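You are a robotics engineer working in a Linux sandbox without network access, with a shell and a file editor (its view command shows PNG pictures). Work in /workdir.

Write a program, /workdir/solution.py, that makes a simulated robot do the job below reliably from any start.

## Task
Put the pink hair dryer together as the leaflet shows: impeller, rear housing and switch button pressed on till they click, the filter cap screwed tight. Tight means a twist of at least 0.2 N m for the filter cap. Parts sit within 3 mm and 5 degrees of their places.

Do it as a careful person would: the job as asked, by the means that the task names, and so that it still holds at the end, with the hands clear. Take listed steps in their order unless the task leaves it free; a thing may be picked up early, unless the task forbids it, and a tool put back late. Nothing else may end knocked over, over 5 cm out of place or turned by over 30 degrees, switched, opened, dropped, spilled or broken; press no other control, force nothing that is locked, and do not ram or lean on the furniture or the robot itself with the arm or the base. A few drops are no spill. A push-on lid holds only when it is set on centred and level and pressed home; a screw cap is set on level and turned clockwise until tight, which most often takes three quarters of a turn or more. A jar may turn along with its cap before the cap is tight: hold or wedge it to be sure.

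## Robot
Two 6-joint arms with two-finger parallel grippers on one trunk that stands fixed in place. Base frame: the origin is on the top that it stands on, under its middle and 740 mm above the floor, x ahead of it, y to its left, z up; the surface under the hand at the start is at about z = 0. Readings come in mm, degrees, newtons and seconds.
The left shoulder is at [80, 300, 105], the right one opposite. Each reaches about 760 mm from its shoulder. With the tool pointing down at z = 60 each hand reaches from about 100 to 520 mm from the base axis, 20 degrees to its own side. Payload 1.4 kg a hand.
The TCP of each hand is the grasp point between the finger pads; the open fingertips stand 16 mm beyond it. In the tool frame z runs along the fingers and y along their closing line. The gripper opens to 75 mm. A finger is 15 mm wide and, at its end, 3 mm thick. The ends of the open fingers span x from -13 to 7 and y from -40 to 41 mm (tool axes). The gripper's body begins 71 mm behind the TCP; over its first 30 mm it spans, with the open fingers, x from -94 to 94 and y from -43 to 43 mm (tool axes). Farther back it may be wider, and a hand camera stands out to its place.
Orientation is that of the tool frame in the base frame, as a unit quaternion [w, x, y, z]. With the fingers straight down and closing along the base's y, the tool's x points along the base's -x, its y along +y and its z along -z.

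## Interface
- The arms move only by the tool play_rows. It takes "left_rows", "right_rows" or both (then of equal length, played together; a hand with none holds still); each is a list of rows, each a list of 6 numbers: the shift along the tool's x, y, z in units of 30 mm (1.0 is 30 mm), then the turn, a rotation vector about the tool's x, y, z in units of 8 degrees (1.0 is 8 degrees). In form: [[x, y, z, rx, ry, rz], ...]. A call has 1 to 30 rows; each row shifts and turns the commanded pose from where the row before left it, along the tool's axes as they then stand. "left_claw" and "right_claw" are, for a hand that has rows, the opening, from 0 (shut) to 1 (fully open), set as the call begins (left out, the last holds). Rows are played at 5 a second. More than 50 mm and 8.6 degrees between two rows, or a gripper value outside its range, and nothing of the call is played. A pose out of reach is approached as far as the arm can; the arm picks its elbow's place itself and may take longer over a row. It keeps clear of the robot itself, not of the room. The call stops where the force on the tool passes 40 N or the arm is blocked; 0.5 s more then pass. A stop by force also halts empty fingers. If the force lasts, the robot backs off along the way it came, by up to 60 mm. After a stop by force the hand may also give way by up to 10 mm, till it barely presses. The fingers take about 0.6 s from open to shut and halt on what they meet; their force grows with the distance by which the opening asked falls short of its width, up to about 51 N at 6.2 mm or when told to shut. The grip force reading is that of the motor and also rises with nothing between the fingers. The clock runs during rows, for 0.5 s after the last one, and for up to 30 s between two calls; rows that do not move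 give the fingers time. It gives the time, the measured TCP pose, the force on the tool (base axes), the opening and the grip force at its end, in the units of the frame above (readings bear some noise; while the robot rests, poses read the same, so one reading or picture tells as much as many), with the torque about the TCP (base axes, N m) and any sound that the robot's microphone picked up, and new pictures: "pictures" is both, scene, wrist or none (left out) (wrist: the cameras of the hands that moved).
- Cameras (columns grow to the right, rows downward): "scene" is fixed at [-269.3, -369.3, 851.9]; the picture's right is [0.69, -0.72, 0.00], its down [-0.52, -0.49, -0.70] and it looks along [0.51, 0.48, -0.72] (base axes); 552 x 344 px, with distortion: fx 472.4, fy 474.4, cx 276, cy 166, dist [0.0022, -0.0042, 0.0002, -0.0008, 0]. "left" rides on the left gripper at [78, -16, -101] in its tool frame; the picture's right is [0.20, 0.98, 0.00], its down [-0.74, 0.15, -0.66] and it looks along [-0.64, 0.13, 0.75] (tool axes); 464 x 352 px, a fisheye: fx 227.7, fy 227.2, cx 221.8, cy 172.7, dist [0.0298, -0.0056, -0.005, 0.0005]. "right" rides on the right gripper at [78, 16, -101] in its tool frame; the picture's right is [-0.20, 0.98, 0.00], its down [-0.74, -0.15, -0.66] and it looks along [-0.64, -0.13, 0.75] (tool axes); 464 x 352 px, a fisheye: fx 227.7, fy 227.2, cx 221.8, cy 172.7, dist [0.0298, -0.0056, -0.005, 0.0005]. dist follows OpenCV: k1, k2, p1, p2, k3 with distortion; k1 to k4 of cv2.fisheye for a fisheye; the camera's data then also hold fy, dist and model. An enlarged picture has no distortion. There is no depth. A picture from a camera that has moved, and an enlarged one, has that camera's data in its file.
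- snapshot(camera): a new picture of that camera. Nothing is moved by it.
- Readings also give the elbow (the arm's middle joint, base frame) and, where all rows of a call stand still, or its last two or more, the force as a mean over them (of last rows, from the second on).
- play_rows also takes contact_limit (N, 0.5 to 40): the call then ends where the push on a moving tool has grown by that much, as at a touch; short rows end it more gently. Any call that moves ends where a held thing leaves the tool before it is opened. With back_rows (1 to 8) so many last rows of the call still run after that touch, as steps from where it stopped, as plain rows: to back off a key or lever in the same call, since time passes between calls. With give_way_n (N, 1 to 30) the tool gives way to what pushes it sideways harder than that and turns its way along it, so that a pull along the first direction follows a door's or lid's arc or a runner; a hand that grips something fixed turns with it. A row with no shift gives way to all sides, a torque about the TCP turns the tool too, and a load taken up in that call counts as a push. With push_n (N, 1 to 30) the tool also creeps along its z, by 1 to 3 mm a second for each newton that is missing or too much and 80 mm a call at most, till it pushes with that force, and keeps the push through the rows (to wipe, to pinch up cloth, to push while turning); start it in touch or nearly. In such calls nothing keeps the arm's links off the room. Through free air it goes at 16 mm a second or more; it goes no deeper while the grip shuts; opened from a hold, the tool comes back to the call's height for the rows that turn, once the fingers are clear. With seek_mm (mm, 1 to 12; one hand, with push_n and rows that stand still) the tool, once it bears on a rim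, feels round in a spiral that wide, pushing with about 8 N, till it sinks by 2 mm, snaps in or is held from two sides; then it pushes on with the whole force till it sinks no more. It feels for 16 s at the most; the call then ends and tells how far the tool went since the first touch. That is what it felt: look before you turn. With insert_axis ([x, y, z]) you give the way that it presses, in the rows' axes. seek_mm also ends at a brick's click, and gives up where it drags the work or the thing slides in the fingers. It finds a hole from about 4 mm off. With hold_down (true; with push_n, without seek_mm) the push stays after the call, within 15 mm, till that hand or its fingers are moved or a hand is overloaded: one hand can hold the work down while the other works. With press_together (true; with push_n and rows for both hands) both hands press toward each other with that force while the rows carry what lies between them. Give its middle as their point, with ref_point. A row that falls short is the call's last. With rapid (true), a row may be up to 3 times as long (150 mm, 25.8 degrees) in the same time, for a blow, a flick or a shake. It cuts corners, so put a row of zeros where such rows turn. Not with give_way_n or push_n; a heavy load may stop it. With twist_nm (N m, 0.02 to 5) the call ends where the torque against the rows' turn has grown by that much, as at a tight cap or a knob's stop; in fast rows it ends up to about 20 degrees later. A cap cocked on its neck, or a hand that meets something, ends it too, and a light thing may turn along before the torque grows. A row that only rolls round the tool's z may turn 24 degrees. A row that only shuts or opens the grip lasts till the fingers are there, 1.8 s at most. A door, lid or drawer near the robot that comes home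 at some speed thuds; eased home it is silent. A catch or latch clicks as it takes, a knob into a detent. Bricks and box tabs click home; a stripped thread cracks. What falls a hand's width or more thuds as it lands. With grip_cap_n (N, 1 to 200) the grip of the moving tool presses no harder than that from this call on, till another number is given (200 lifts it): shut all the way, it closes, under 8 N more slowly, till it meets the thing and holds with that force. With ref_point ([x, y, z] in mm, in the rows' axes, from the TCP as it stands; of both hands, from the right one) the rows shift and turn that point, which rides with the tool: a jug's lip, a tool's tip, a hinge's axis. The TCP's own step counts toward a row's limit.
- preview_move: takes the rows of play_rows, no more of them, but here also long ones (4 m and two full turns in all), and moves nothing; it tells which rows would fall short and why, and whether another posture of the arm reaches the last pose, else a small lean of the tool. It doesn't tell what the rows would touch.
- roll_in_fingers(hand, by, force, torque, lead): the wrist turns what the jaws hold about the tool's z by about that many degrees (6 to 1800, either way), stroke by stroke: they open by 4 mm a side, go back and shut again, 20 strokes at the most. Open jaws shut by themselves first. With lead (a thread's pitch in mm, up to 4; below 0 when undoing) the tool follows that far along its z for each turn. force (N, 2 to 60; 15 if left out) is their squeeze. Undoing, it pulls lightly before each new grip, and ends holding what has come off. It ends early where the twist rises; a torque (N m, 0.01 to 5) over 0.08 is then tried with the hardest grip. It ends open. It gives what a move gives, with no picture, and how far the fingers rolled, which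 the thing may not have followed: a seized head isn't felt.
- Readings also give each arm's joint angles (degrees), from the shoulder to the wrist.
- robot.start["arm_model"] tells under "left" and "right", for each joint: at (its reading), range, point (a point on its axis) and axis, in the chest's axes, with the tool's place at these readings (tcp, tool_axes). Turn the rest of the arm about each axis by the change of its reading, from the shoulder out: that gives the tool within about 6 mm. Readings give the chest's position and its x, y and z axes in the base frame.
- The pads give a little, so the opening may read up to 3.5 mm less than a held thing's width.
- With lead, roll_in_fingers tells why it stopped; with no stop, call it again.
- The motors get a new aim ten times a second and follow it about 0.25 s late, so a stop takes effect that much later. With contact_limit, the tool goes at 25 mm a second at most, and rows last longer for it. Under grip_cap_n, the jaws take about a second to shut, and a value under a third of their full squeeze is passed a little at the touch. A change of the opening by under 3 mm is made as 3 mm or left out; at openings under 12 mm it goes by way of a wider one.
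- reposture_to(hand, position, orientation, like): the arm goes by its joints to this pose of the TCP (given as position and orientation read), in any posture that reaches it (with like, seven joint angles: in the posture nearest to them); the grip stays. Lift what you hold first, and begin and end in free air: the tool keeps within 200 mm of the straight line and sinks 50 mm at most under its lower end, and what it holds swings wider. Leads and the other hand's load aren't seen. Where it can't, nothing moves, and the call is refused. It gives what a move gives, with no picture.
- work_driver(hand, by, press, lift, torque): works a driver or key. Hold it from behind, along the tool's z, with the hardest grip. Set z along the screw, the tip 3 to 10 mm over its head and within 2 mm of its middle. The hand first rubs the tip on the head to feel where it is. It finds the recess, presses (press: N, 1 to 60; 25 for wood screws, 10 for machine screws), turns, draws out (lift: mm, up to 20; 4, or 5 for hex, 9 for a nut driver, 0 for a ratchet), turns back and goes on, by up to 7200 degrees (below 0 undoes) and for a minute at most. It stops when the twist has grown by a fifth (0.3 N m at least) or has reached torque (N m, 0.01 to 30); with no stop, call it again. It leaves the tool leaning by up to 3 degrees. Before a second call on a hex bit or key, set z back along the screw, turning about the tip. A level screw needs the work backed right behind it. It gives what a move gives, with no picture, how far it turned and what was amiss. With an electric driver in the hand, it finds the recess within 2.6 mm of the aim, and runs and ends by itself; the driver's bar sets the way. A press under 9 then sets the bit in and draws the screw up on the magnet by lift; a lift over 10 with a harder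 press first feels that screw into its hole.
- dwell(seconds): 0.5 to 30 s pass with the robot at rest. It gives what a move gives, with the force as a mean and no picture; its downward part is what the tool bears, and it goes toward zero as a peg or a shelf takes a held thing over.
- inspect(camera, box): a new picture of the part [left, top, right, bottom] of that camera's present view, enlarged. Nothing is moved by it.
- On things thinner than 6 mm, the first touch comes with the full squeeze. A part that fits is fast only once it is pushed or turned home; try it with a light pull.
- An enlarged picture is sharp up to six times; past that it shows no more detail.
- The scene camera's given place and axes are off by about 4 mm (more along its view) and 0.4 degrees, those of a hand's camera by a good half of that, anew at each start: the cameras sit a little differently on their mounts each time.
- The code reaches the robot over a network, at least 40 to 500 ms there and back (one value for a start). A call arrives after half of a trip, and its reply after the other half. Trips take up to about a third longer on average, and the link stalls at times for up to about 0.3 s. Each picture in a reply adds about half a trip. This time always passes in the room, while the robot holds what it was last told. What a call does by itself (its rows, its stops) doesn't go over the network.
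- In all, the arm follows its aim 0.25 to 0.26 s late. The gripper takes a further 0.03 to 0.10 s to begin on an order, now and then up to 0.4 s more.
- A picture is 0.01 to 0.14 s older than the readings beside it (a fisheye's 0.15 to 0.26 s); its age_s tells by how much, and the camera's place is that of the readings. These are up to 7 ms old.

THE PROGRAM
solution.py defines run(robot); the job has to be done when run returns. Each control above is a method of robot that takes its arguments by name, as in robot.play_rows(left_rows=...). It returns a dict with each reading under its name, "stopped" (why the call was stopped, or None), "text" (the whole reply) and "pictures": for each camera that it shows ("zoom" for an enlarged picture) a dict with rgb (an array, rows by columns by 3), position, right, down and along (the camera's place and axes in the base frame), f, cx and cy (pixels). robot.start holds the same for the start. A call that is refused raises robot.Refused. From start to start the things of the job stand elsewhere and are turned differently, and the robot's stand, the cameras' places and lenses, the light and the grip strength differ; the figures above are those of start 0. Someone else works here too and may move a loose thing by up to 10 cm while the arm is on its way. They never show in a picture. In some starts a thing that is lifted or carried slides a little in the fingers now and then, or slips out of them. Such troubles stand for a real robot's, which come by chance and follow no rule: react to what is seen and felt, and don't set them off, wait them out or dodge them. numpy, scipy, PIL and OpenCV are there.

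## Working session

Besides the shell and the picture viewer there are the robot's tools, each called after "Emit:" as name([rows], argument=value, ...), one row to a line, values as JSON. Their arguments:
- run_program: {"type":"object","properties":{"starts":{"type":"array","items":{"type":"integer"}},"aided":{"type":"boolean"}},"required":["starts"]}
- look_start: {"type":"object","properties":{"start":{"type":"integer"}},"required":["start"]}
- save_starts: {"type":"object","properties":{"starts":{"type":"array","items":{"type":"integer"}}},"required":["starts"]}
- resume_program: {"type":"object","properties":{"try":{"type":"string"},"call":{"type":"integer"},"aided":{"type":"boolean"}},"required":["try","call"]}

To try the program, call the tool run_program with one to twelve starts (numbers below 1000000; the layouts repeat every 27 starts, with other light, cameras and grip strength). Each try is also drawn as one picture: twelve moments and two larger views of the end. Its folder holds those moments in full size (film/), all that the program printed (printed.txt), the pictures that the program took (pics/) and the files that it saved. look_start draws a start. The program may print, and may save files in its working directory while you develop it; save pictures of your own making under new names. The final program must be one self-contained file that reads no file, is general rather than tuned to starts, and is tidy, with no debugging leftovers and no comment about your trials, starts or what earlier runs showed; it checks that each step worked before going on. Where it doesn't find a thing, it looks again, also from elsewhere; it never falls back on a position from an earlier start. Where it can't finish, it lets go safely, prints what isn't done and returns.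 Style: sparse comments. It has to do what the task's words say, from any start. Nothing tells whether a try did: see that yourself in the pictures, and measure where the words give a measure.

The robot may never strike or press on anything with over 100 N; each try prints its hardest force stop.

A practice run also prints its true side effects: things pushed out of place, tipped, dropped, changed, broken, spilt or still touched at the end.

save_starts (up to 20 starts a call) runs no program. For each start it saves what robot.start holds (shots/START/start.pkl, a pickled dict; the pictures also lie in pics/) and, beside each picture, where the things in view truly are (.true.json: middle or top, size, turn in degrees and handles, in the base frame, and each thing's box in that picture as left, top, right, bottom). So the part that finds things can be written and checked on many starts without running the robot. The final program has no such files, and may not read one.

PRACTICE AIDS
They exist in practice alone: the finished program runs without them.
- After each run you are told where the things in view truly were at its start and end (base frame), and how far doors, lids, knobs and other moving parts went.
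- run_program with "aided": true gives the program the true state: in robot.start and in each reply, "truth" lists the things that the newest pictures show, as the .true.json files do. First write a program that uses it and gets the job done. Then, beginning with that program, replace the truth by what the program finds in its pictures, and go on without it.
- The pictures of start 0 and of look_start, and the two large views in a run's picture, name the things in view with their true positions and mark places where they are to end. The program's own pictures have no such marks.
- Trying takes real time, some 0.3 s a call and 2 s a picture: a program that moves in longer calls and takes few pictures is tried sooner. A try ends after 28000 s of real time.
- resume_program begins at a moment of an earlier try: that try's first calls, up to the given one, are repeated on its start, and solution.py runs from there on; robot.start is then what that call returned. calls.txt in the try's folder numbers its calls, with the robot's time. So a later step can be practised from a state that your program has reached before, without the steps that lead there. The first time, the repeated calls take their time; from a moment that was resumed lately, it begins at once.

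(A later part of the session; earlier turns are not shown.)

View /workdir/view/a.png

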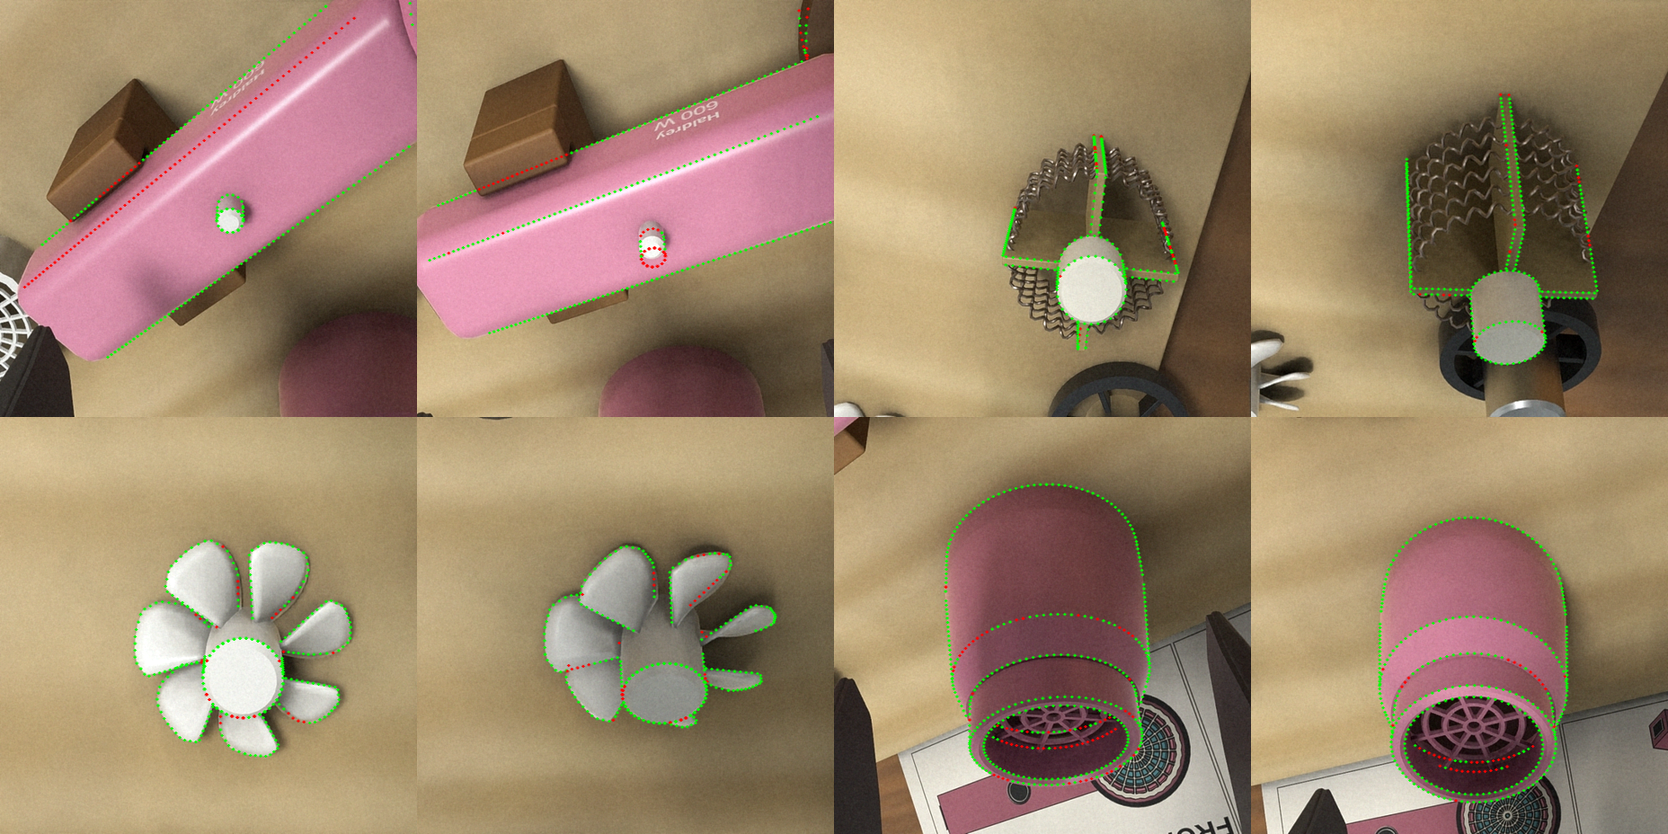

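```bash
cd /workdir && ls -la . src exp runs
```

```text
.:
total 343584
drwxr-xr-x  9 agent agent      4096 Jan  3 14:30 .
drwxr-xr-x 22 root  root       4096 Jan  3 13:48 ..
-rw-r--r--  1 agent agent 175793485 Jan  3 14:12 cal.pkl
-rw-r--r--  1 agent agent 175794617 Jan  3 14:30 cal2.pkl
-rw-r--r--  1 agent agent      3337 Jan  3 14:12 calib.py
drwxr-xr-x  2 agent agent      4096 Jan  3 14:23 exp
-rw-r--r--  1 agent agent       921 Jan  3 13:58 kin0.py
-rw-r--r--  1 agent agent      1087 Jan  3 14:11 lib.py
-rw-r--r--  1 agent agent       760 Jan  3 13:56 mont.py
drwxr-xr-x  2 agent agent      4096 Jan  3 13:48 pics
-rw-r--r--  1 agent agent    104936 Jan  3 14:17 poses.pkl
drwxr-xr-x  9 agent agent      4096 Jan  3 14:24 runs
-rw-r--r--  1 agent agent       493 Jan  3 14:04 sh.py
drwxr-xr-x 16 agent agent      4096 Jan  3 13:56 shots
-rw-r--r--  1 agent agent     10033 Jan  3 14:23 solution.py
drwxr-xr-x  2 agent agent      4096 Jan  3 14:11 src
drwxr-xr-x  3 agent agent      4096 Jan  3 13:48 start0
-rw-r--r--  1 agent agent      1251 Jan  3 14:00 t1.py
-rw-r--r--  1 agent agent       585 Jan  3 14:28 t10.py
-rw-r--r--  1 agent agent       681 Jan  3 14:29 t11.py
-rw-r--r--  1 agent agent      3133 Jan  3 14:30 t12.py
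-rw-r--r--  1 agent agent      1071 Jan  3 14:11 t2.py
-rw-r--r--  1 agent agent      4243 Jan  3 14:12 t3.py
-rw-r--r--  1 agent agent      1091 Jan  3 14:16 t4.py
-rw-r--r--  1 agent agent      1803 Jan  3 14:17 t5.py
-rw-r--r--  1 agent agent      2209 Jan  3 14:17 t6.py
-rw-r--r--  1 agent agent      1361 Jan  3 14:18 t7.py
-rw-r--r--  1 agent agent       939 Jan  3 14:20 t8.py
-rw-r--r--  1 agent agent      1021 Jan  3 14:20 t9.py
drwxr-xr-x  2 agent agent      4096 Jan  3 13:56 view

exp:
total 28
drwxr-xr-x 2 agent agent 4096 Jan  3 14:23 .
drwxr-xr-x 9 agent agent 4096 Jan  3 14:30 ..
-rw-r--r-- 1 agent agent 3426 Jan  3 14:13 dev.py
-rw-r--r-- 1 agent agent 2564 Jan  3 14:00 e1.py
-rw-r--r-- 1 agent agent 1325 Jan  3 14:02 e2.py
-rw-r--r-- 1 agent agent 1632 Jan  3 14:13 e3.py
-rw-r--r-- 1 agent agent 2258 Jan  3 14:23 e4.py

runs:
total 36
drwxr-xr-x 9 agent agent 4096 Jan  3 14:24 .
drwxr-xr-x 9 agent agent 4096 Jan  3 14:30 ..
drwxr-xr-x 4 agent agent 4096 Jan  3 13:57 002_start0
drwxr-xr-x 4 agent agent 4096 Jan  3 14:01 003_start0
drwxr-xr-x 4 agent agent 4096 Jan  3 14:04 004_start12
drwxr-xr-x 4 agent agent 4096 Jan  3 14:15 005_start0
drwxr-xr-x 4 agent agent 4096 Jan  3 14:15 005_start2
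drwxr-xr-x 4 agent agent 4096 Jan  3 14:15 005_start9
drwxr-xr-x 4 agent agent 4096 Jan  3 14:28 006_start12

src:
total 32
drwxr-xr-x 2 agent agent  4096 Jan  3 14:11 .
drwxr-xr-x 9 agent agent  4096 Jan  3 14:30 ..
-rw-r--r-- 1 agent agent  4349 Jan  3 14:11 a_base.py
-rw-r--r-- 1 agent agent 13624 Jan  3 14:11 b_vision.py
```

```bash
cd /workdir && cat src/a_base.py src/b_vision.py
```

```text
import math
import numpy as np
import cv2
from scipy.spatial import ConvexHull
from scipy.spatial.transform import Rotation

UP = np.array([0.0, 0.0, 1.0])


def vec(*a):
    return np.array(a, float)


def norm(v):
    return math.sqrt(float(np.dot(v, v)))


def unit(v):
    return np.asarray(v, float) / (norm(v) + 1e-12)


def cross(a, b):
    return np.array([a[1] * b[2] - a[2] * b[1], a[2] * b[0] - a[0] * b[2], a[0] * b[1] - a[1] * b[0]])


def rot(v):
    return cv2.Rodrigues(np.asarray(v, float))[0]


def rotvec(R):
    return Rotation.from_matrix(R).as_rotvec()


def angle(a, b):
    return math.degrees(math.atan2(norm(cross(a, b)), float(np.dot(a, b))))


def swing(a, b):
    """The shortest turn that takes direction a to direction b."""
    c = cross(a, b)
    return rot(unit(c) * math.atan2(norm(c), float(np.dot(a, b))))


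def pose(R=None, p=None):
    T = np.eye(4)
    if R is not None:
        T[:3, :3] = R
    if p is not None:
        T[:3, 3] = p
    return T


def inv(T):
    return pose(T[:3, :3].T, -T[:3, :3].T @ T[:3, 3])


def apply(T, p):
    return np.asarray(p) @ T[:3, :3].T + T[:3, 3]


def shifted(T, d):
    return pose(T[:3, :3], T[:3, 3] + d)


def gap(A, B):
    """Distance (mm) and angle (degrees) between two poses."""
    c = (np.trace(A[:3, :3].T @ B[:3, :3]) - 1) / 2
    return norm(A[:3, 3] - B[:3, 3]), math.degrees(math.acos(min(1.0, max(-1.0, c))))


def blend(A, B, s):
    R = A[:3, :3] @ rot(s * rotvec(A[:3, :3].T @ B[:3, :3]))
    return pose(R, A[:3, 3] + s * (B[:3, 3] - A[:3, 3]))


def tool_axes(azimuth, lean):
    """Fingers down, closing across the azimuth, their tips swung toward it by lean (degrees)."""
    return rot(UP * math.radians(azimuth)) @ rot(vec(0, math.radians(180 - lean), 0))


# ---------------------------------------------------------------- arm kinematics

LIMITS = np.array([[-148, 173], [-88, 118], [2, 175], [-88, 88], [2, 178], [-118, 118]], float)
UPPER, FORE, FORE_BEND = 264.0, math.hypot(245.0, 60.0), math.degrees(math.atan2(60.0, 245.0))
WRIST, HAND, CRANK = 74.0, 166.3, 44.0


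def rot_y(deg):
    c, s = math.cos(math.radians(deg)), math.sin(math.radians(deg))
    return np.array([[c, 0, s], [0, 1, 0], [-s, 0, c]])


def rot_z(deg):
    c, s = math.cos(math.radians(deg)), math.sin(math.radians(deg))
    return np.array([[c, -s, 0], [s, c, 0], [0, 0, 1]])


def forward(sign, q):
    """Tool pose, joint points and joint axes of the left (+1) or right (-1) arm."""
    base = vec(60, 300 * sign, 105)
    R1 = rot_z(-sign * q[0])
    shoulder = base + 20 * R1[:, 0]
    R2 = R1 @ rot_y(q[1])
    elbow = shoulder + UPPER * R2[:, 2]
    R3 = R2 @ rot_y(q[2] - 90)
    wrist = elbow + R3 @ vec(245, 0, 60)
    R4 = R3 @ rot_y(q[3])
    knuckle = wrist + WRIST * R4[:, 0]
    R5 = R4 @ rot_z(sign * (q[4] - 90))
    R6 = R5 @ rot_y(90) @ rot_z(-sign * q[5])
    T = pose(R6, knuckle + R6 @ vec(CRANK, 0, HAND))
    n = R1[:, 1]
    return T, np.array([base, shoulder, elbow, wrist, knuckle, knuckle]), np.array(
        [-sign * UP, n, n, n, sign * R4[:, 2], -sign * R6[:, 2]])


def inverse(sign, T):
    """Joint angles for a tool pose (elbow up), or None where the links are too short."""
    R = T[:3, :3]
    d = T[:3, 3] - R @ vec(CRANK, 0, HAND) - vec(60, 300 * sign, 105)
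    az = math.degrees(math.atan2(d[1], d[0]))
    R1 = rot_z(az)
    z = R1.T @ R[:, 2]
    pitch = math.degrees(math.atan2(-z[2], z[0]))
    pitch += 360 * (pitch < -90)
    yaw = math.degrees(math.asin(min(1.0, max(-1.0, z[1]))))
    r = math.hypot(d[0], d[1]) - 20 - WRIST * math.cos(math.radians(pitch))
    h = d[2] + WRIST * math.sin(math.radians(pitch))
    c = (r * r + h * h - UPPER ** 2 - FORE ** 2) / (2 * UPPER * FORE)
    if abs(c) > 1:
        return None
    bend = math.acos(c)
    q2 = math.degrees(math.atan2(r, h) - math.atan2(FORE * math.sin(bend), UPPER + FORE * c))
    q3 = math.degrees(bend) + FORE_BEND
    M = (R1 @ rot_y(pitch) @ rot_z(yaw) @ rot_y(90)).T @ R
    return vec(-sign * az, q2, q3, pitch - q2 - q3 + 90, 90 + sign * yaw,
               -sign * math.degrees(math.atan2(M[1, 0], M[0, 0])))


def slack(q):
    """How far (degrees) the joints are from their ends and from a stretched elbow."""
    if q is None:
        return -99.0
    return float(min((q - LIMITS[:, 0]).min(), (LIMITS[:, 1] - q).min(), q[2] - FORE_BEND - 12))


# ---------------------------------------------------------------- fitting shapes to pictures

class Picture:
    """An undistorted picture; T is the camera's pose as far as it is known."""

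    def __init__(self, data):
        self.rgb = np.ascontiguousarray(data["rgb"], np.uint8)
        self.h, self.w = self.rgb.shape[:2]
        self.f, self.c = float(data["f"]), vec(data["cx"], data["cy"])
        U, _, V = np.linalg.svd(np.array([data["right"], data["down"], data["along"]]).T)
        self.read = pose(U @ V, data["position"])
        self.T = self.read.copy()
        self.blockers = []
        self._smooth = {}

    @property
    def eye(self):
        return self.T[:3, 3]

    def project(self, P):
        X = (np.atleast_2d(P) - self.T[:3, 3]) @ self.T[:3, :3]
        return self.c + self.f * X[:, :2] / np.maximum(X[:, 2:], 1e-3), X

    def ray(self, uv):
        uv = np.atleast_2d(uv)
        return np.c_[(uv - self.c) / self.f, np.ones(len(uv))] @ self.T[:3, :3].T

    def on_level(self, uv, z):
        d = self.ray(uv)
        return self.eye + d * ((z - self.eye[2]) / np.minimum(d[:, 2], -1e-6))[:, None]

    def inside(self, uv, margin=0):
        return (uv.min(1) >= margin) & (uv[:, 0] <= self.w - 1 - margin) & (uv[:, 1] <= self.h - 1 - margin)

    def tones(self, sigma):
        """Log brightness and two log colour ratios, so that shade counts for little."""
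        if sigma not in self._smooth:
            g = np.log(cv2.GaussianBlur(self.rgb.astype(np.float32), (0, 0), sigma) + 18)
            r, gr, b = g[..., 0], g[..., 1], g[..., 2]
            self._smooth[sigma] = np.dstack([(r + gr + b) / 3, 1.5 * (r - gr), 1.2 * (b - (r + gr) / 2)])
        return self._smooth[sigma]


def lookup(image, uv):
    uv = np.asarray(uv, np.float32)
    flat = uv.reshape(len(uv), -1, 2)
    out = cv2.remap(image, flat[..., 0], flat[..., 1], cv2.INTER_LINEAR, borderMode=cv2.BORDER_REPLICATE)
    return out.reshape(uv.shape[:-1] + image.shape[2:])


class Hull:
    """A convex block given by its corners."""

    def __init__(self, corners):
        self.corners = np.array(corners, float)
        self.planes = np.unique(ConvexHull(self.corners).equations.round(5), axis=0)

    def entry(self, P, D):
        """Where the lines P + t D enter and leave the block."""
        a = P @ self.planes[:, :3].T + self.planes[:, 3]
        b = D @ self.planes[:, :3].T
        t = -a / np.where(np.abs(b) < 1e-9, 1e-9, b)
        return np.where(b < -1e-9, t, -1e9).max(1), np.where(b >= -1e-9, t, 1e9).min(1)

    def distance(self, P):
        return (P @ self.planes[:, :3].T + self.planes[:, 3]).max(-1)


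def box(x0, x1, y0, y1, z0, z1):
    return Hull([(x, y, z) for x in (x0, x1) for y in (y0, y1) for z in (z0, z1)])


class Shape:
    """Outlines (r, z, weight of the ring there, weight of the flank that follows) turned about z,
    with straight edges (from, to, weight) and blocks that hide what lies behind them."""

    def __init__(self, outlines=(), lines=(), blocks=()):
        self.rings = [v[:3] for o in outlines for v in o if v[2] > 0]
        self.cones = np.array([(*a[:2], *b[:2], a[3]) for o in outlines for a, b in zip(o, o[1:])]).reshape(-1, 5)
        self.lines = [(vec(*a), vec(*b), w) for a, b, w in lines]
        self.blocks = list(blocks)

    def hits(self, P, D):
        """For each line P + t D, all t at which it meets a surface (nan for none)."""
        out = [np.full((len(P), 1), np.nan)]
        if len(self.cones):
            r0, z0, r1, z1 = self.cones[:, :4].T
            flat = np.abs(z1 - z0) < 1e-3
            k = (r1 - r0) / np.where(flat, 1, z1 - z0)
            pp, pd, dd = ((u[:, :2] * v[:, :2]).sum(1)[:, None] for u, v in ((P, P), (P, D), (D, D)))
            pz, dz = P[:, 2:], np.where(np.abs(D[:, 2:]) < 1e-9, 1e-9, D[:, 2:])
            r = r0 + k * (pz - z0)
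            a, b, c = dd - (k * dz) ** 2, pd - r * k * dz, pp - r * r
            with np.errstate(invalid="ignore", divide="ignore"):
                root = np.sqrt(b * b - a * c)
                for t in ((-b - root) / a, (-b + root) / a):
                    z = pz + t * dz
                    out.append(np.where(~flat & ((z - z0) * (z - z1) <= 0), t, np.nan))
                t = (z0 - pz) / dz
                r = np.sqrt(np.maximum(pp + 2 * t * pd + t * t * dd, 0))
                out.append(np.where(flat & ((r - r0) * (r - r1) <= 0), t, np.nan))
        for block in self.blocks:
            a, b = block.entry(P, D)
            out += [np.where(a < b, t, np.nan)[:, None] for t in (a, b)]
        return np.hstack(out)

    def hides(self, P, eye, skin=0.8):
        D = eye - P
        far = np.linalg.norm(D, axis=1, keepdims=True)
        t = self.hits(P, D / far)
        return ((t > skin) & (t < far)).any(1)

    def edges(self, eye, step):
        """Points, tangents, weights and edge numbers of all edges seen from eye, hidden ones too."""
        parts = []
        for r, z, w in self.rings:
            n = int(min(120, max(14, 2 * math.pi * r / step)))
            a = (np.arange(n) + 0.5) * 2 * math.pi / n
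            c, s = np.cos(a), np.sin(a)
            parts.append((np.c_[r * c, r * s, np.full(n, z)], np.c_[-s, c, 0 * c], w))
        lines = list(self.lines)
        rho, az = math.hypot(eye[0], eye[1]), math.atan2(eye[1], eye[0])
        for r0, z0, r1, z1, w in self.cones:
            if w > 0:
                c = (r0 + (r1 - r0) * (eye[2] - z0) / (z1 - z0)) / max(rho, 1e-6)
                for side in (-1, 1) if abs(c) < 0.97 else ():
                    u = vec(math.cos(az + side * math.acos(c)), math.sin(az + side * math.acos(c)), 0)
                    lines.append(((r0 + 0.03) * u + z0 * UP, (r1 + 0.03) * u + z1 * UP, w))
        for a, b, w in lines:
            n = int(min(70, max(2, norm(b - a) / step)))
            parts.append((a + np.outer((np.arange(n) + 0.5) / n, b - a), np.tile(unit(b - a), (n, 1)), w))
        return (np.vstack([p[0] for p in parts]), np.vstack([p[1] for p in parts]),
                np.concatenate([np.full(len(p[0]), float(p[2])) for p in parts]),
                np.concatenate([np.full(len(p[0]), i) for i, p in enumerate(parts)]))


def unblocked(P, eye, blockers):
    ok = np.ones(len(P), bool)
    for shape, T in blockers:
        Ti = inv(T)
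        ok &= ~shape.hides(apply(Ti, P), apply(Ti, eye))
    return ok


class Trace:
    """The visible edges of some placed shapes in a picture, and how they move with a small
    shift and turn about a pivot."""

    def __init__(self, pic, placed, pivot, spacing=7.0):
        cols = []
        for k, (shape, T) in enumerate(placed):
            eye = apply(inv(T), pic.eye)
            depth = max(60.0, float((T[:3, 3] - pic.eye) @ pic.T[:3, 2]))
            P, D, w, ids = shape.edges(eye, spacing * depth / pic.f)
            cols.append((apply(T, P), D @ T[:3, :3].T, w, ids + 1000 * k))
        P, D, w, ids = (np.concatenate(c) for c in zip(*cols))
        uv, X = pic.project(P)
        ok = pic.inside(uv, 3) & (X[:, 2] > 20)
        own = np.ones(len(P), bool)
        own[ok] = unblocked(P[ok], pic.eye, placed)
        self.possible = float(w[own].sum())
        ok &= own
        ok[ok] = unblocked(P[ok], pic.eye, pic.blockers)
        self.pic, self.index = pic, np.flatnonzero(ok)
        self.P, self.uv, self.w, self.ids, X = P[ok], uv[ok], w[ok], ids[ok], X[ok]
        d = D[ok] @ pic.T[:3, :3]
        t = d[:, :2] - X[:, :2] * d[:, 2:] / X[:, 2:]
        length = np.linalg.norm(t, axis=1, keepdims=True)
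        self.t = t / (length + 1e-9)
        self.w = self.w * np.minimum(1, length[:, 0] + 0.1)
        self.n = np.c_[-self.t[:, 1], self.t[:, 0]]
        g = np.c_[self.n, -(self.n * X[:, :2]).sum(1) / X[:, 2]] * (pic.f / X[:, 2:])
        self.g = g @ pic.T[:3, :3].T
        self.J = np.c_[self.g, np.cross(self.P - pivot, self.g)]

    def scan(self, reach, stride=1.0):
        """Edge strength (0 to 1) across each point, at self.s pixels from it."""
        sigma = 0.9 if stride < 1.5 else 1.6 if stride < 3 else 2.8
        m = int(math.ceil(reach / stride)) + 2
        s = np.arange(-m, m + 1) * stride
        side = np.arange(-2, 3) * 1.5
        uv = self.uv[:, None, None] + s[None, :, None, None] * self.n[:, None, None]
        uv = uv + side[None, None, :, None] * self.t[:, None, None]
        v = lookup(self.pic.tones(sigma), uv)
        self.across = v.mean(2)
        g = np.linalg.norm(self.across[:, 2:] - self.across[:, :-2], axis=2) / (2 * stride)
        along = np.linalg.norm(v[:, 1:-1, 3:].mean(2) - v[:, 1:-1, :2].mean(2), axis=2) / 4.5
        g = np.maximum(g - 0.5 * along, 0) * (sigma + 0.6)
        a, b, c = g[:, :-2], g[:, 1:-1], g[:, 2:]
        peak = (b > a) & (b >= c)
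        self.s = s[2:-2]
        self.at = self.s + stride * np.where(peak, 0.5 * (a - c) / np.minimum(a - 2 * b + c, -1e-9), 0)
        self.strength = np.where(peak, b * b / (b * b + 0.03 ** 2) * (0.75 + 0.25 * np.minimum(b / 0.25, 1)), 0)
        self.stride = stride
        return self

    def match(self, shift, sigma):
        """The likeliest edge for each point once it has moved by shift: its place and its worth."""
        p = self.strength * np.exp(-0.5 * ((self.at - shift[:, None]) / sigma) ** 2)
        k = p.argmax(1)
        rows = np.arange(len(k))
        return self.at[rows, k], p[rows, k]

    def table(self, sigma):
        """The worth of each place across each point."""
        m = int(math.ceil(2 * sigma / self.stride))
        padded = np.pad(self.strength, ((0, 0), (m, m)))
        n = self.strength.shape[1]
        return np.max([padded[:, m + k:m + k + n] * math.exp(-0.5 * (k * self.stride / sigma) ** 2)
                       for k in range(-m, m + 1)], axis=0).astype(np.float32)


def twist(d, pivot):
    R = rot(d[3:])
    return pose(R, pivot + d[:3] - R @ pivot)


def untwist(M, pivot):
    return np.r_[apply(M, pivot) - pivot, rotvec(M[:3, :3])]


def spread(shift, turn, axes=None):
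    """Covariance of a shift (mm) and a turn (degrees), given along the columns of axes."""
    C = np.diag(np.r_[np.broadcast_to(shift, 3), np.radians(np.broadcast_to(turn, 3))] ** 2.0)
    if axes is None:
        return C
    B = np.kron(np.eye(2), axes)
    return B @ C @ B.T


class Fit:
    """Moves placed shapes, all as one, onto the edges of some pictures.
    M is the motion found, score the share of their edges that the pictures bear out."""

    DRAWS = np.random.default_rng(0).normal(size=(1500, 6))

    def __init__(self, pics, placed, pivot, prior, search=True, spacing=7.0):
        self.pics, self.placed, self.pivot, self.spacing = pics, placed, np.array(pivot, float), spacing
        self.prior, self.M = prior, np.eye(4)
        self.score = self.seen = self.count = 0.0
        self.H = np.zeros((6, 6))
        if search:
            self.search()
        for sigmas in ((4, 3, 2.2), (2.2, 1.6, 1.2), (1.2, 1.0)):
            self.polish(sigmas)

    def traces(self, spacing):
        placed = [(s, self.M @ T) for s, T in self.placed]
        out = [Trace(p, placed, apply(self.M, self.pivot), spacing) for p in self.pics]
        self.possible = sum(t.possible for t in out)
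        return [t for t in out if len(t.w) > 3]

    def search(self):
        root = np.linalg.cholesky(self.prior)
        for scale in (1.0, 0.5, 0.25):
            traces = self.traces(self.spacing * 1.5)
            if not traces:
                return
            wide = max(np.percentile(np.linalg.norm(t.J @ root, axis=1), 80) for t in traces) * scale
            if wide < 1.5:
                return
            reach = min(3 * wide + 3, 110)
            for t in traces:
                t.scan(reach, max(1.0, reach / 30))
            here = np.linalg.solve(root, untwist(self.M, self.pivot))
            best, size = np.zeros((1, 6)), 1.3 * scale
            for blur in (0.3, 0.17, 0.1):
                z = (best[:, None] + size * self.DRAWS.reshape(len(best), -1, 6)).reshape(-1, 6)
                z[:len(best)] = best
                worth = -0.004 * ((z + here) ** 2).sum(1)
                total = sum(t.w.sum() for t in traces)
                for t in traces:
                    tab = t.table(max(1.2, blur * min(wide, 30)))
                    k = np.rint(((z @ root.T) @ t.J.T - t.s[0]) / t.stride).astype(int)
                    ok = (k >= 0) & (k < tab.shape[1])
                    worth += (tab[np.arange(len(t.w)), np.clip(k, 0, tab.shape[1] - 1)] * ok) @ t.w / total
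                best, size = z[np.argsort(-worth)[:15]], size * 0.35
            self.M = twist(root @ best[0], apply(self.M, self.pivot)) @ self.M

    def polish(self, sigmas):
        self.last = traces = [t.scan(3 * sigmas[0] + 2) for t in self.traces(self.spacing)]
        if not traces:
            self.score = self.seen = self.count = 0.0
            return
        here, stiff, d = untwist(self.M, self.pivot), np.linalg.inv(self.prior), np.zeros(6)
        for sigma in np.repeat(sigmas, 2):
            H, b = np.zeros((6, 6)), np.zeros(6)
            for t in traces:
                t.found, t.worth = t.match(t.J @ d, sigma)
                w = t.w * t.worth / (0.15 + t.worth) * np.sqrt(t.worth) / (1.5 * sigma) ** 2
                H += t.J.T @ (t.J * w[:, None])
                b += t.J.T @ (w * t.found)
            d = np.linalg.solve(H + stiff, b - stiff @ here)
        self.H = H
        self.M = twist(d, apply(self.M, self.pivot)) @ self.M
        self.count = sum(t.w.sum() for t in traces)
        self.score = sum(t.w @ t.worth for t in traces) / self.count
        self.seen = self.count / max(self.possible, 1e-6)
```

```bash
cd /workdir && cat exp/dev.py lib.py t6.py; cat sh.py mont.py
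```

```text
import pickle
np.set_printoptions(precision=2,suppress=True,linewidth=200)
LOG=open('log.txt','w')
def log(*a): print(*a,file=LOG,flush=True)
def project_raw(c,P):
    d=(np.atleast_2d(P)-c['position'])@np.array([c['right'],c['down'],c['along']]).T
    if c.get('model')=='fisheye':
        r=np.hypot(d[:,0],d[:,1])+1e-9;t=np.arctan2(r,d[:,2]);k=c['dist']
        s=t*(1+k[0]*t**2+k[1]*t**4+k[2]*t**6+k[3]*t**8)/r
    else: s=1/d[:,2]
    return np.stack([c['cx']+c['f']*s*d[:,0],c['cy']+c.get('fy',c['f'])*s*d[:,1]],1)
class A:
    def __init__(s,robot,side):
        s.robot=robot;s.side=side;s.sign=1 if side=='left' else -1
        s.read(robot.start); s.cmd=s.T.copy()
        c=robot.start['pictures'][side]; s.cam0=c
        s.mount=inv(s.T)@pose(np.array([c['right'],c['down'],c['along']]).T,c['position'])
    def read(s,r):
        q=r[s.side+'_orientation']
        s.T=pose(Rotation.from_quat([*q[1:],q[0]]).as_matrix(),r[s.side+'_position'])
        s.q=np.delete(r[s.side+'_joint angles'],2); s.F=np.array(r[s.side+'_force']); s.r=r
    def rows(s,Ts):
        out=[];c=s.cmd
        for T in Ts:
            d=inv(c)@T; out.append([*(d[:3,3]/30),*(np.degrees(rotvec(d[:3,:3]))/8)]); c=T
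        return [[float(x) for x in r] for r in out]
    def go(s,T,step=30,deg=7,hold=0,**kw):
        d,a=gap(s.cmd,T); n=max(1,math.ceil(max(d/step,a/deg)))
        Ts=[blend(s.cmd,T,(i+1)/n) for i in range(n)]+[T]*hold
        assert slack(inverse(s.sign,T))>0,(T,inverse(s.sign,T))
        for i in range(0,len(Ts),30):
            r=s.robot.play_rows(**{s.side+'_rows':s.rows(Ts[i:i+30])},**kw); s.cmd=Ts[i:i+30][-1]; s.read(r)
        return r
    def show(s,t=''):
        qc=inverse(s.sign,s.cmd)
        log(t,'t',s.r['time_s'],'cmd',s.cmd[:3,3],'err',s.T[:3,3]-s.cmd[:3,3],'dq',s.q-qc,'F',s.F,'w',s.r[s.side+'_width'],s.r[s.side+'_finger_force'],s.r['stopped'])
    def az(s,p): return math.degrees(math.atan2(p[1]-300*s.sign,p[0]-60))
    def cam(s):
        C=s.T@s.mount; c=dict(s.cam0); c.update(position=C[:3,3],right=C[:3,0],down=C[:3,1],along=C[:3,2]); return c
    def zoom(s,p,rad,tag='',cam=None,name=None):
        c=cam or s.cam(); d=unit(p-c['position']); u=unit(cross(d,c['down'])); v=cross(d,u)
        px=project_raw(c,[p+rad*(math.cos(a)*u+math.sin(a)*v) for a in np.arange(8)*math.pi/4])
        h,w=c['rgb'].shape[:2]
        b=[max(0,px[:,0].min()),max(0,px[:,1].min()),min(w,px[:,0].max()),min(h,px[:,1].max())]
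        r=s.robot.inspect(camera=name or s.side,box=[int(round(x)) for x in b])
        z=dict(r['pictures']['zoom']); z.update(tag=tag,q=s.q.copy(),T=s.T.copy(),cmd=s.cmd.copy(),side=s.side,box=b,truth=r.get('truth'),F=s.F); SHOTS.append(z); return z
SHOTS=[]
def save(): pickle.dump(SHOTS,open('shots.pkl','wb'))
def jgo(a,T,hold=1,**kw):
    q0=inverse(a.sign,a.cmd);q1=inverse(a.sign,T)
    d,an=gap(a.cmd,T); n=max(1,math.ceil(max(d/30,an/6,np.abs(q1-q0).max()/6)))
    Ts=[forward(a.sign,q0+(q1-q0)*(i+1)/n)[0] for i in range(n)]+[T]*hold
    for i in range(0,len(Ts),30):
        r=a.robot.play_rows(**{a.side+'_rows':a.rows(Ts[i:i+30])},**kw); a.cmd=Ts[i:i+30][-1]; a.read(r)
    return r
def wide(a,tag='wide',box=(40,0,420,200)):
    z=dict(a.robot.inspect(camera=a.side,box=list(box))['pictures']['zoom']); z.update(tag=tag,q=a.q.copy(),T=a.T.copy(),cmd=a.cmd.copy(),side=a.side,F=a.F,r={k:v for k,v in a.r.items() if k not in('pictures',)}); SHOTS.append(z); return z
import glob,pickle,json,time,sys,os
for f in sorted(glob.glob('/workdir/src/*.py')): exec(compile(open(f).read(),f,'exec'))
from PIL import Image
from mont import mont
np.set_printoptions(precision=2,suppress=True,linewidth=200)
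def load(run): return pickle.load(open(glob.glob(f'/workdir/runs/{run}*/shots.pkl')[0],'rb'))
def draw(pic,placed,k=1,im=None,col=None,gain=1.0):
    im=cv2.resize(np.clip(pic.rgb*gain,0,255).astype(np.uint8),None,fx=k,fy=k,interpolation=cv2.INTER_CUBIC) if im is None else im
    t=Trace(pic,placed,np.zeros(3),6)
    if len(t.w)<2: return im
    t.scan(4); at,w=t.match(np.zeros(len(t.w)),1.2)
    for u,a in zip(t.uv,w):
        cv2.circle(im,tuple(int(x) for x in np.rint(((u+0.5)*k-0.5)*8)),8,col or ((0,255,0) if a>0.4 else (255,0,0)),-1,cv2.LINE_AA,3)
    return im
def sheet(ims,cols,scale=1.0,labels=None,out='view/a.png'):
    mont([Image.fromarray(i) for i in ims],'/workdir/'+out,cols,scale,labels or ['']*len(ims))
def truth(start):
    return {t['name']:t for t in json.load(open(f'/workdir/shots/{start}/pics/000_scene.true.json'))['things']}
from lib import *
out=pickle.load(open('poses.pkl','rb'))
def feats(sign,o,prev):
    T,P,A=forward(sign,o['q']); piv=T[:3,3]
    J=np.array([np.r_[cross(a,piv-p),a] for p,a in zip(P,A)]).T*np.pi/180
    masses=[(1,(P[1]+P[2])/2,1.4),(2,(P[2]+P[3])/2,1.0),(3,P[4],0.45),(4,apply(T,[-44,0,-165]),0.4),(5,apply(T,[-40,0,-85]),0.7)]
    tau=np.array([sum(cross(c-P[j],-UP*m*9.81e-3)@A[j] for k,c,m in masses if k>=j) for j in range(6)])
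    dq=inverse(sign,o['cmd'])-o['q']
    R=T[:3,:3]
    F=dict(off=(J,np.ones(6)*3),mount=(np.kron(np.eye(2),R)*np.r_[1,1,1,[np.pi/180]*3],np.r_[3,3,3,1,1,1]),
      base=(np.array([np.r_[e,0,0,0] for e in np.eye(3)]+[np.r_[cross(e,piv-P[0]),e]*np.pi/180 for e in np.eye(3)]).T,np.r_[2,2,2,.5,.5,.5]),
      sag=((J*tau)[:,1:],np.ones(5)),gsign=((J*np.tanh(tau/0.03))[:,4:],np.ones(2)),lash=(J*np.tanh(dq/0.2),np.ones(6)),
      move=(J*np.sign(o['q']-prev),np.ones(6)),
      gain=(J*(o['q']-np.array([20,0,90,70,90,0]))/57,np.ones(6)),
      len=(np.array([np.r_[unit(P[2]-P[1]),0,0,0],np.r_[unit(P[3]-P[2]),0,0,0]]).T,np.ones(2)*2))
    return F,tau
for use in (['off','mount','base'],['off','mount','base','sag'],['off','mount','base','sag','lash'],['off','mount','base','sag','move'],['off','mount','base','sag','move','gsign'],['off','mount','base','sag','move','gain','len']):
  print(use)
  for st in out:
    sign=1 if out[st][0]['side']=='left' else -1
    X=[];Y=[];W=[];prev=out[st][0]['q']
    for o in out[st]:
        F,tau=feats(sign,o,prev);prev=o['q'];X.append(np.hstack([F[k][0] for k in use]));sd=np.concatenate([F[k][1] for k in use])
        Y.append(untwist(o['cam']@inv(o['read']),o['T'][:3,3]));W.append(np.linalg.inv(np.linalg.inv(o['H'])*0.3+spread(0.3,0.05)))
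    X,Y,W=X[1:],Y[1:],W[1:]
    H=sum(x.T@w@x for x,w in zip(X,W))+np.diag(1/sd**2);th=np.linalg.solve(H,sum(x.T@w@y for x,w,y in zip(X,W,Y)))
    r=np.array([y-x@th for x,y in zip(X,Y)]);chi=np.mean([a@w@a for a,w in zip(r,W)])/6
    i=0;txt=''
    for k in use:
        n=F[k][0].shape[1]
        if k not in('base',) and (k==use[-1] or len(use)==5): txt+=f' {k}{th[i:i+n]}'
        i+=n
    print('  ',st,'rms',r[:,:3].std(0),np.degrees(r[:,3:]).std(0),'chi %.2f'%chi,txt)
print(tau)
import sys,pickle
from PIL import Image
from mont import mont
def show(run,sel,cols=4,scale=0.85,out='view/a.png'):
    import glob
    S=pickle.load(open(glob.glob(f'runs/{run}*/shots.pkl')[0],'rb'))
    idx=[i for i,s in enumerate(S) if sel(i,s['tag'])]
    mont([Image.fromarray(S[i]['rgb']) for i in idx],out,cols,scale,[f"{i} {S[i]['tag']} f{S[i]['f']:.0f}" for i in idx])
if __name__=='__main__':
    show(sys.argv[1],eval('lambda i,t:'+sys.argv[2]),int(sys.argv[3]),float(sys.argv[4]))
import sys
from PIL import Image, ImageDraw
def mont(files,out,cols=2,scale=1.0,labels=None):
    ims=[Image.open(f).convert('RGB') if isinstance(f,str) else f for f in files]
    ims=[i.resize((int(i.width*scale),int(i.height*scale)),Image.LANCZOS) for i in ims]
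    w=max(i.width for i in ims);h=max(i.height for i in ims)
    rows=(len(ims)+cols-1)//cols
    M=Image.new('RGB',(w*cols,h*rows))
    d=ImageDraw.Draw(M)
    for k,i in enumerate(ims):
        M.paste(i,((k%cols)*w,(k//cols)*h))
        t=labels[k] if labels else (files[k][-28:] if isinstance(files[k],str) else '')
        d.text(((k%cols)*w+2,(k//cols)*h+2),t,fill=(255,255,0))
    M.save(out)
if __name__=='__main__':
    mont(sys.argv[4:],sys.argv[1],int(sys.argv[2]),float(sys.argv[3]))
```

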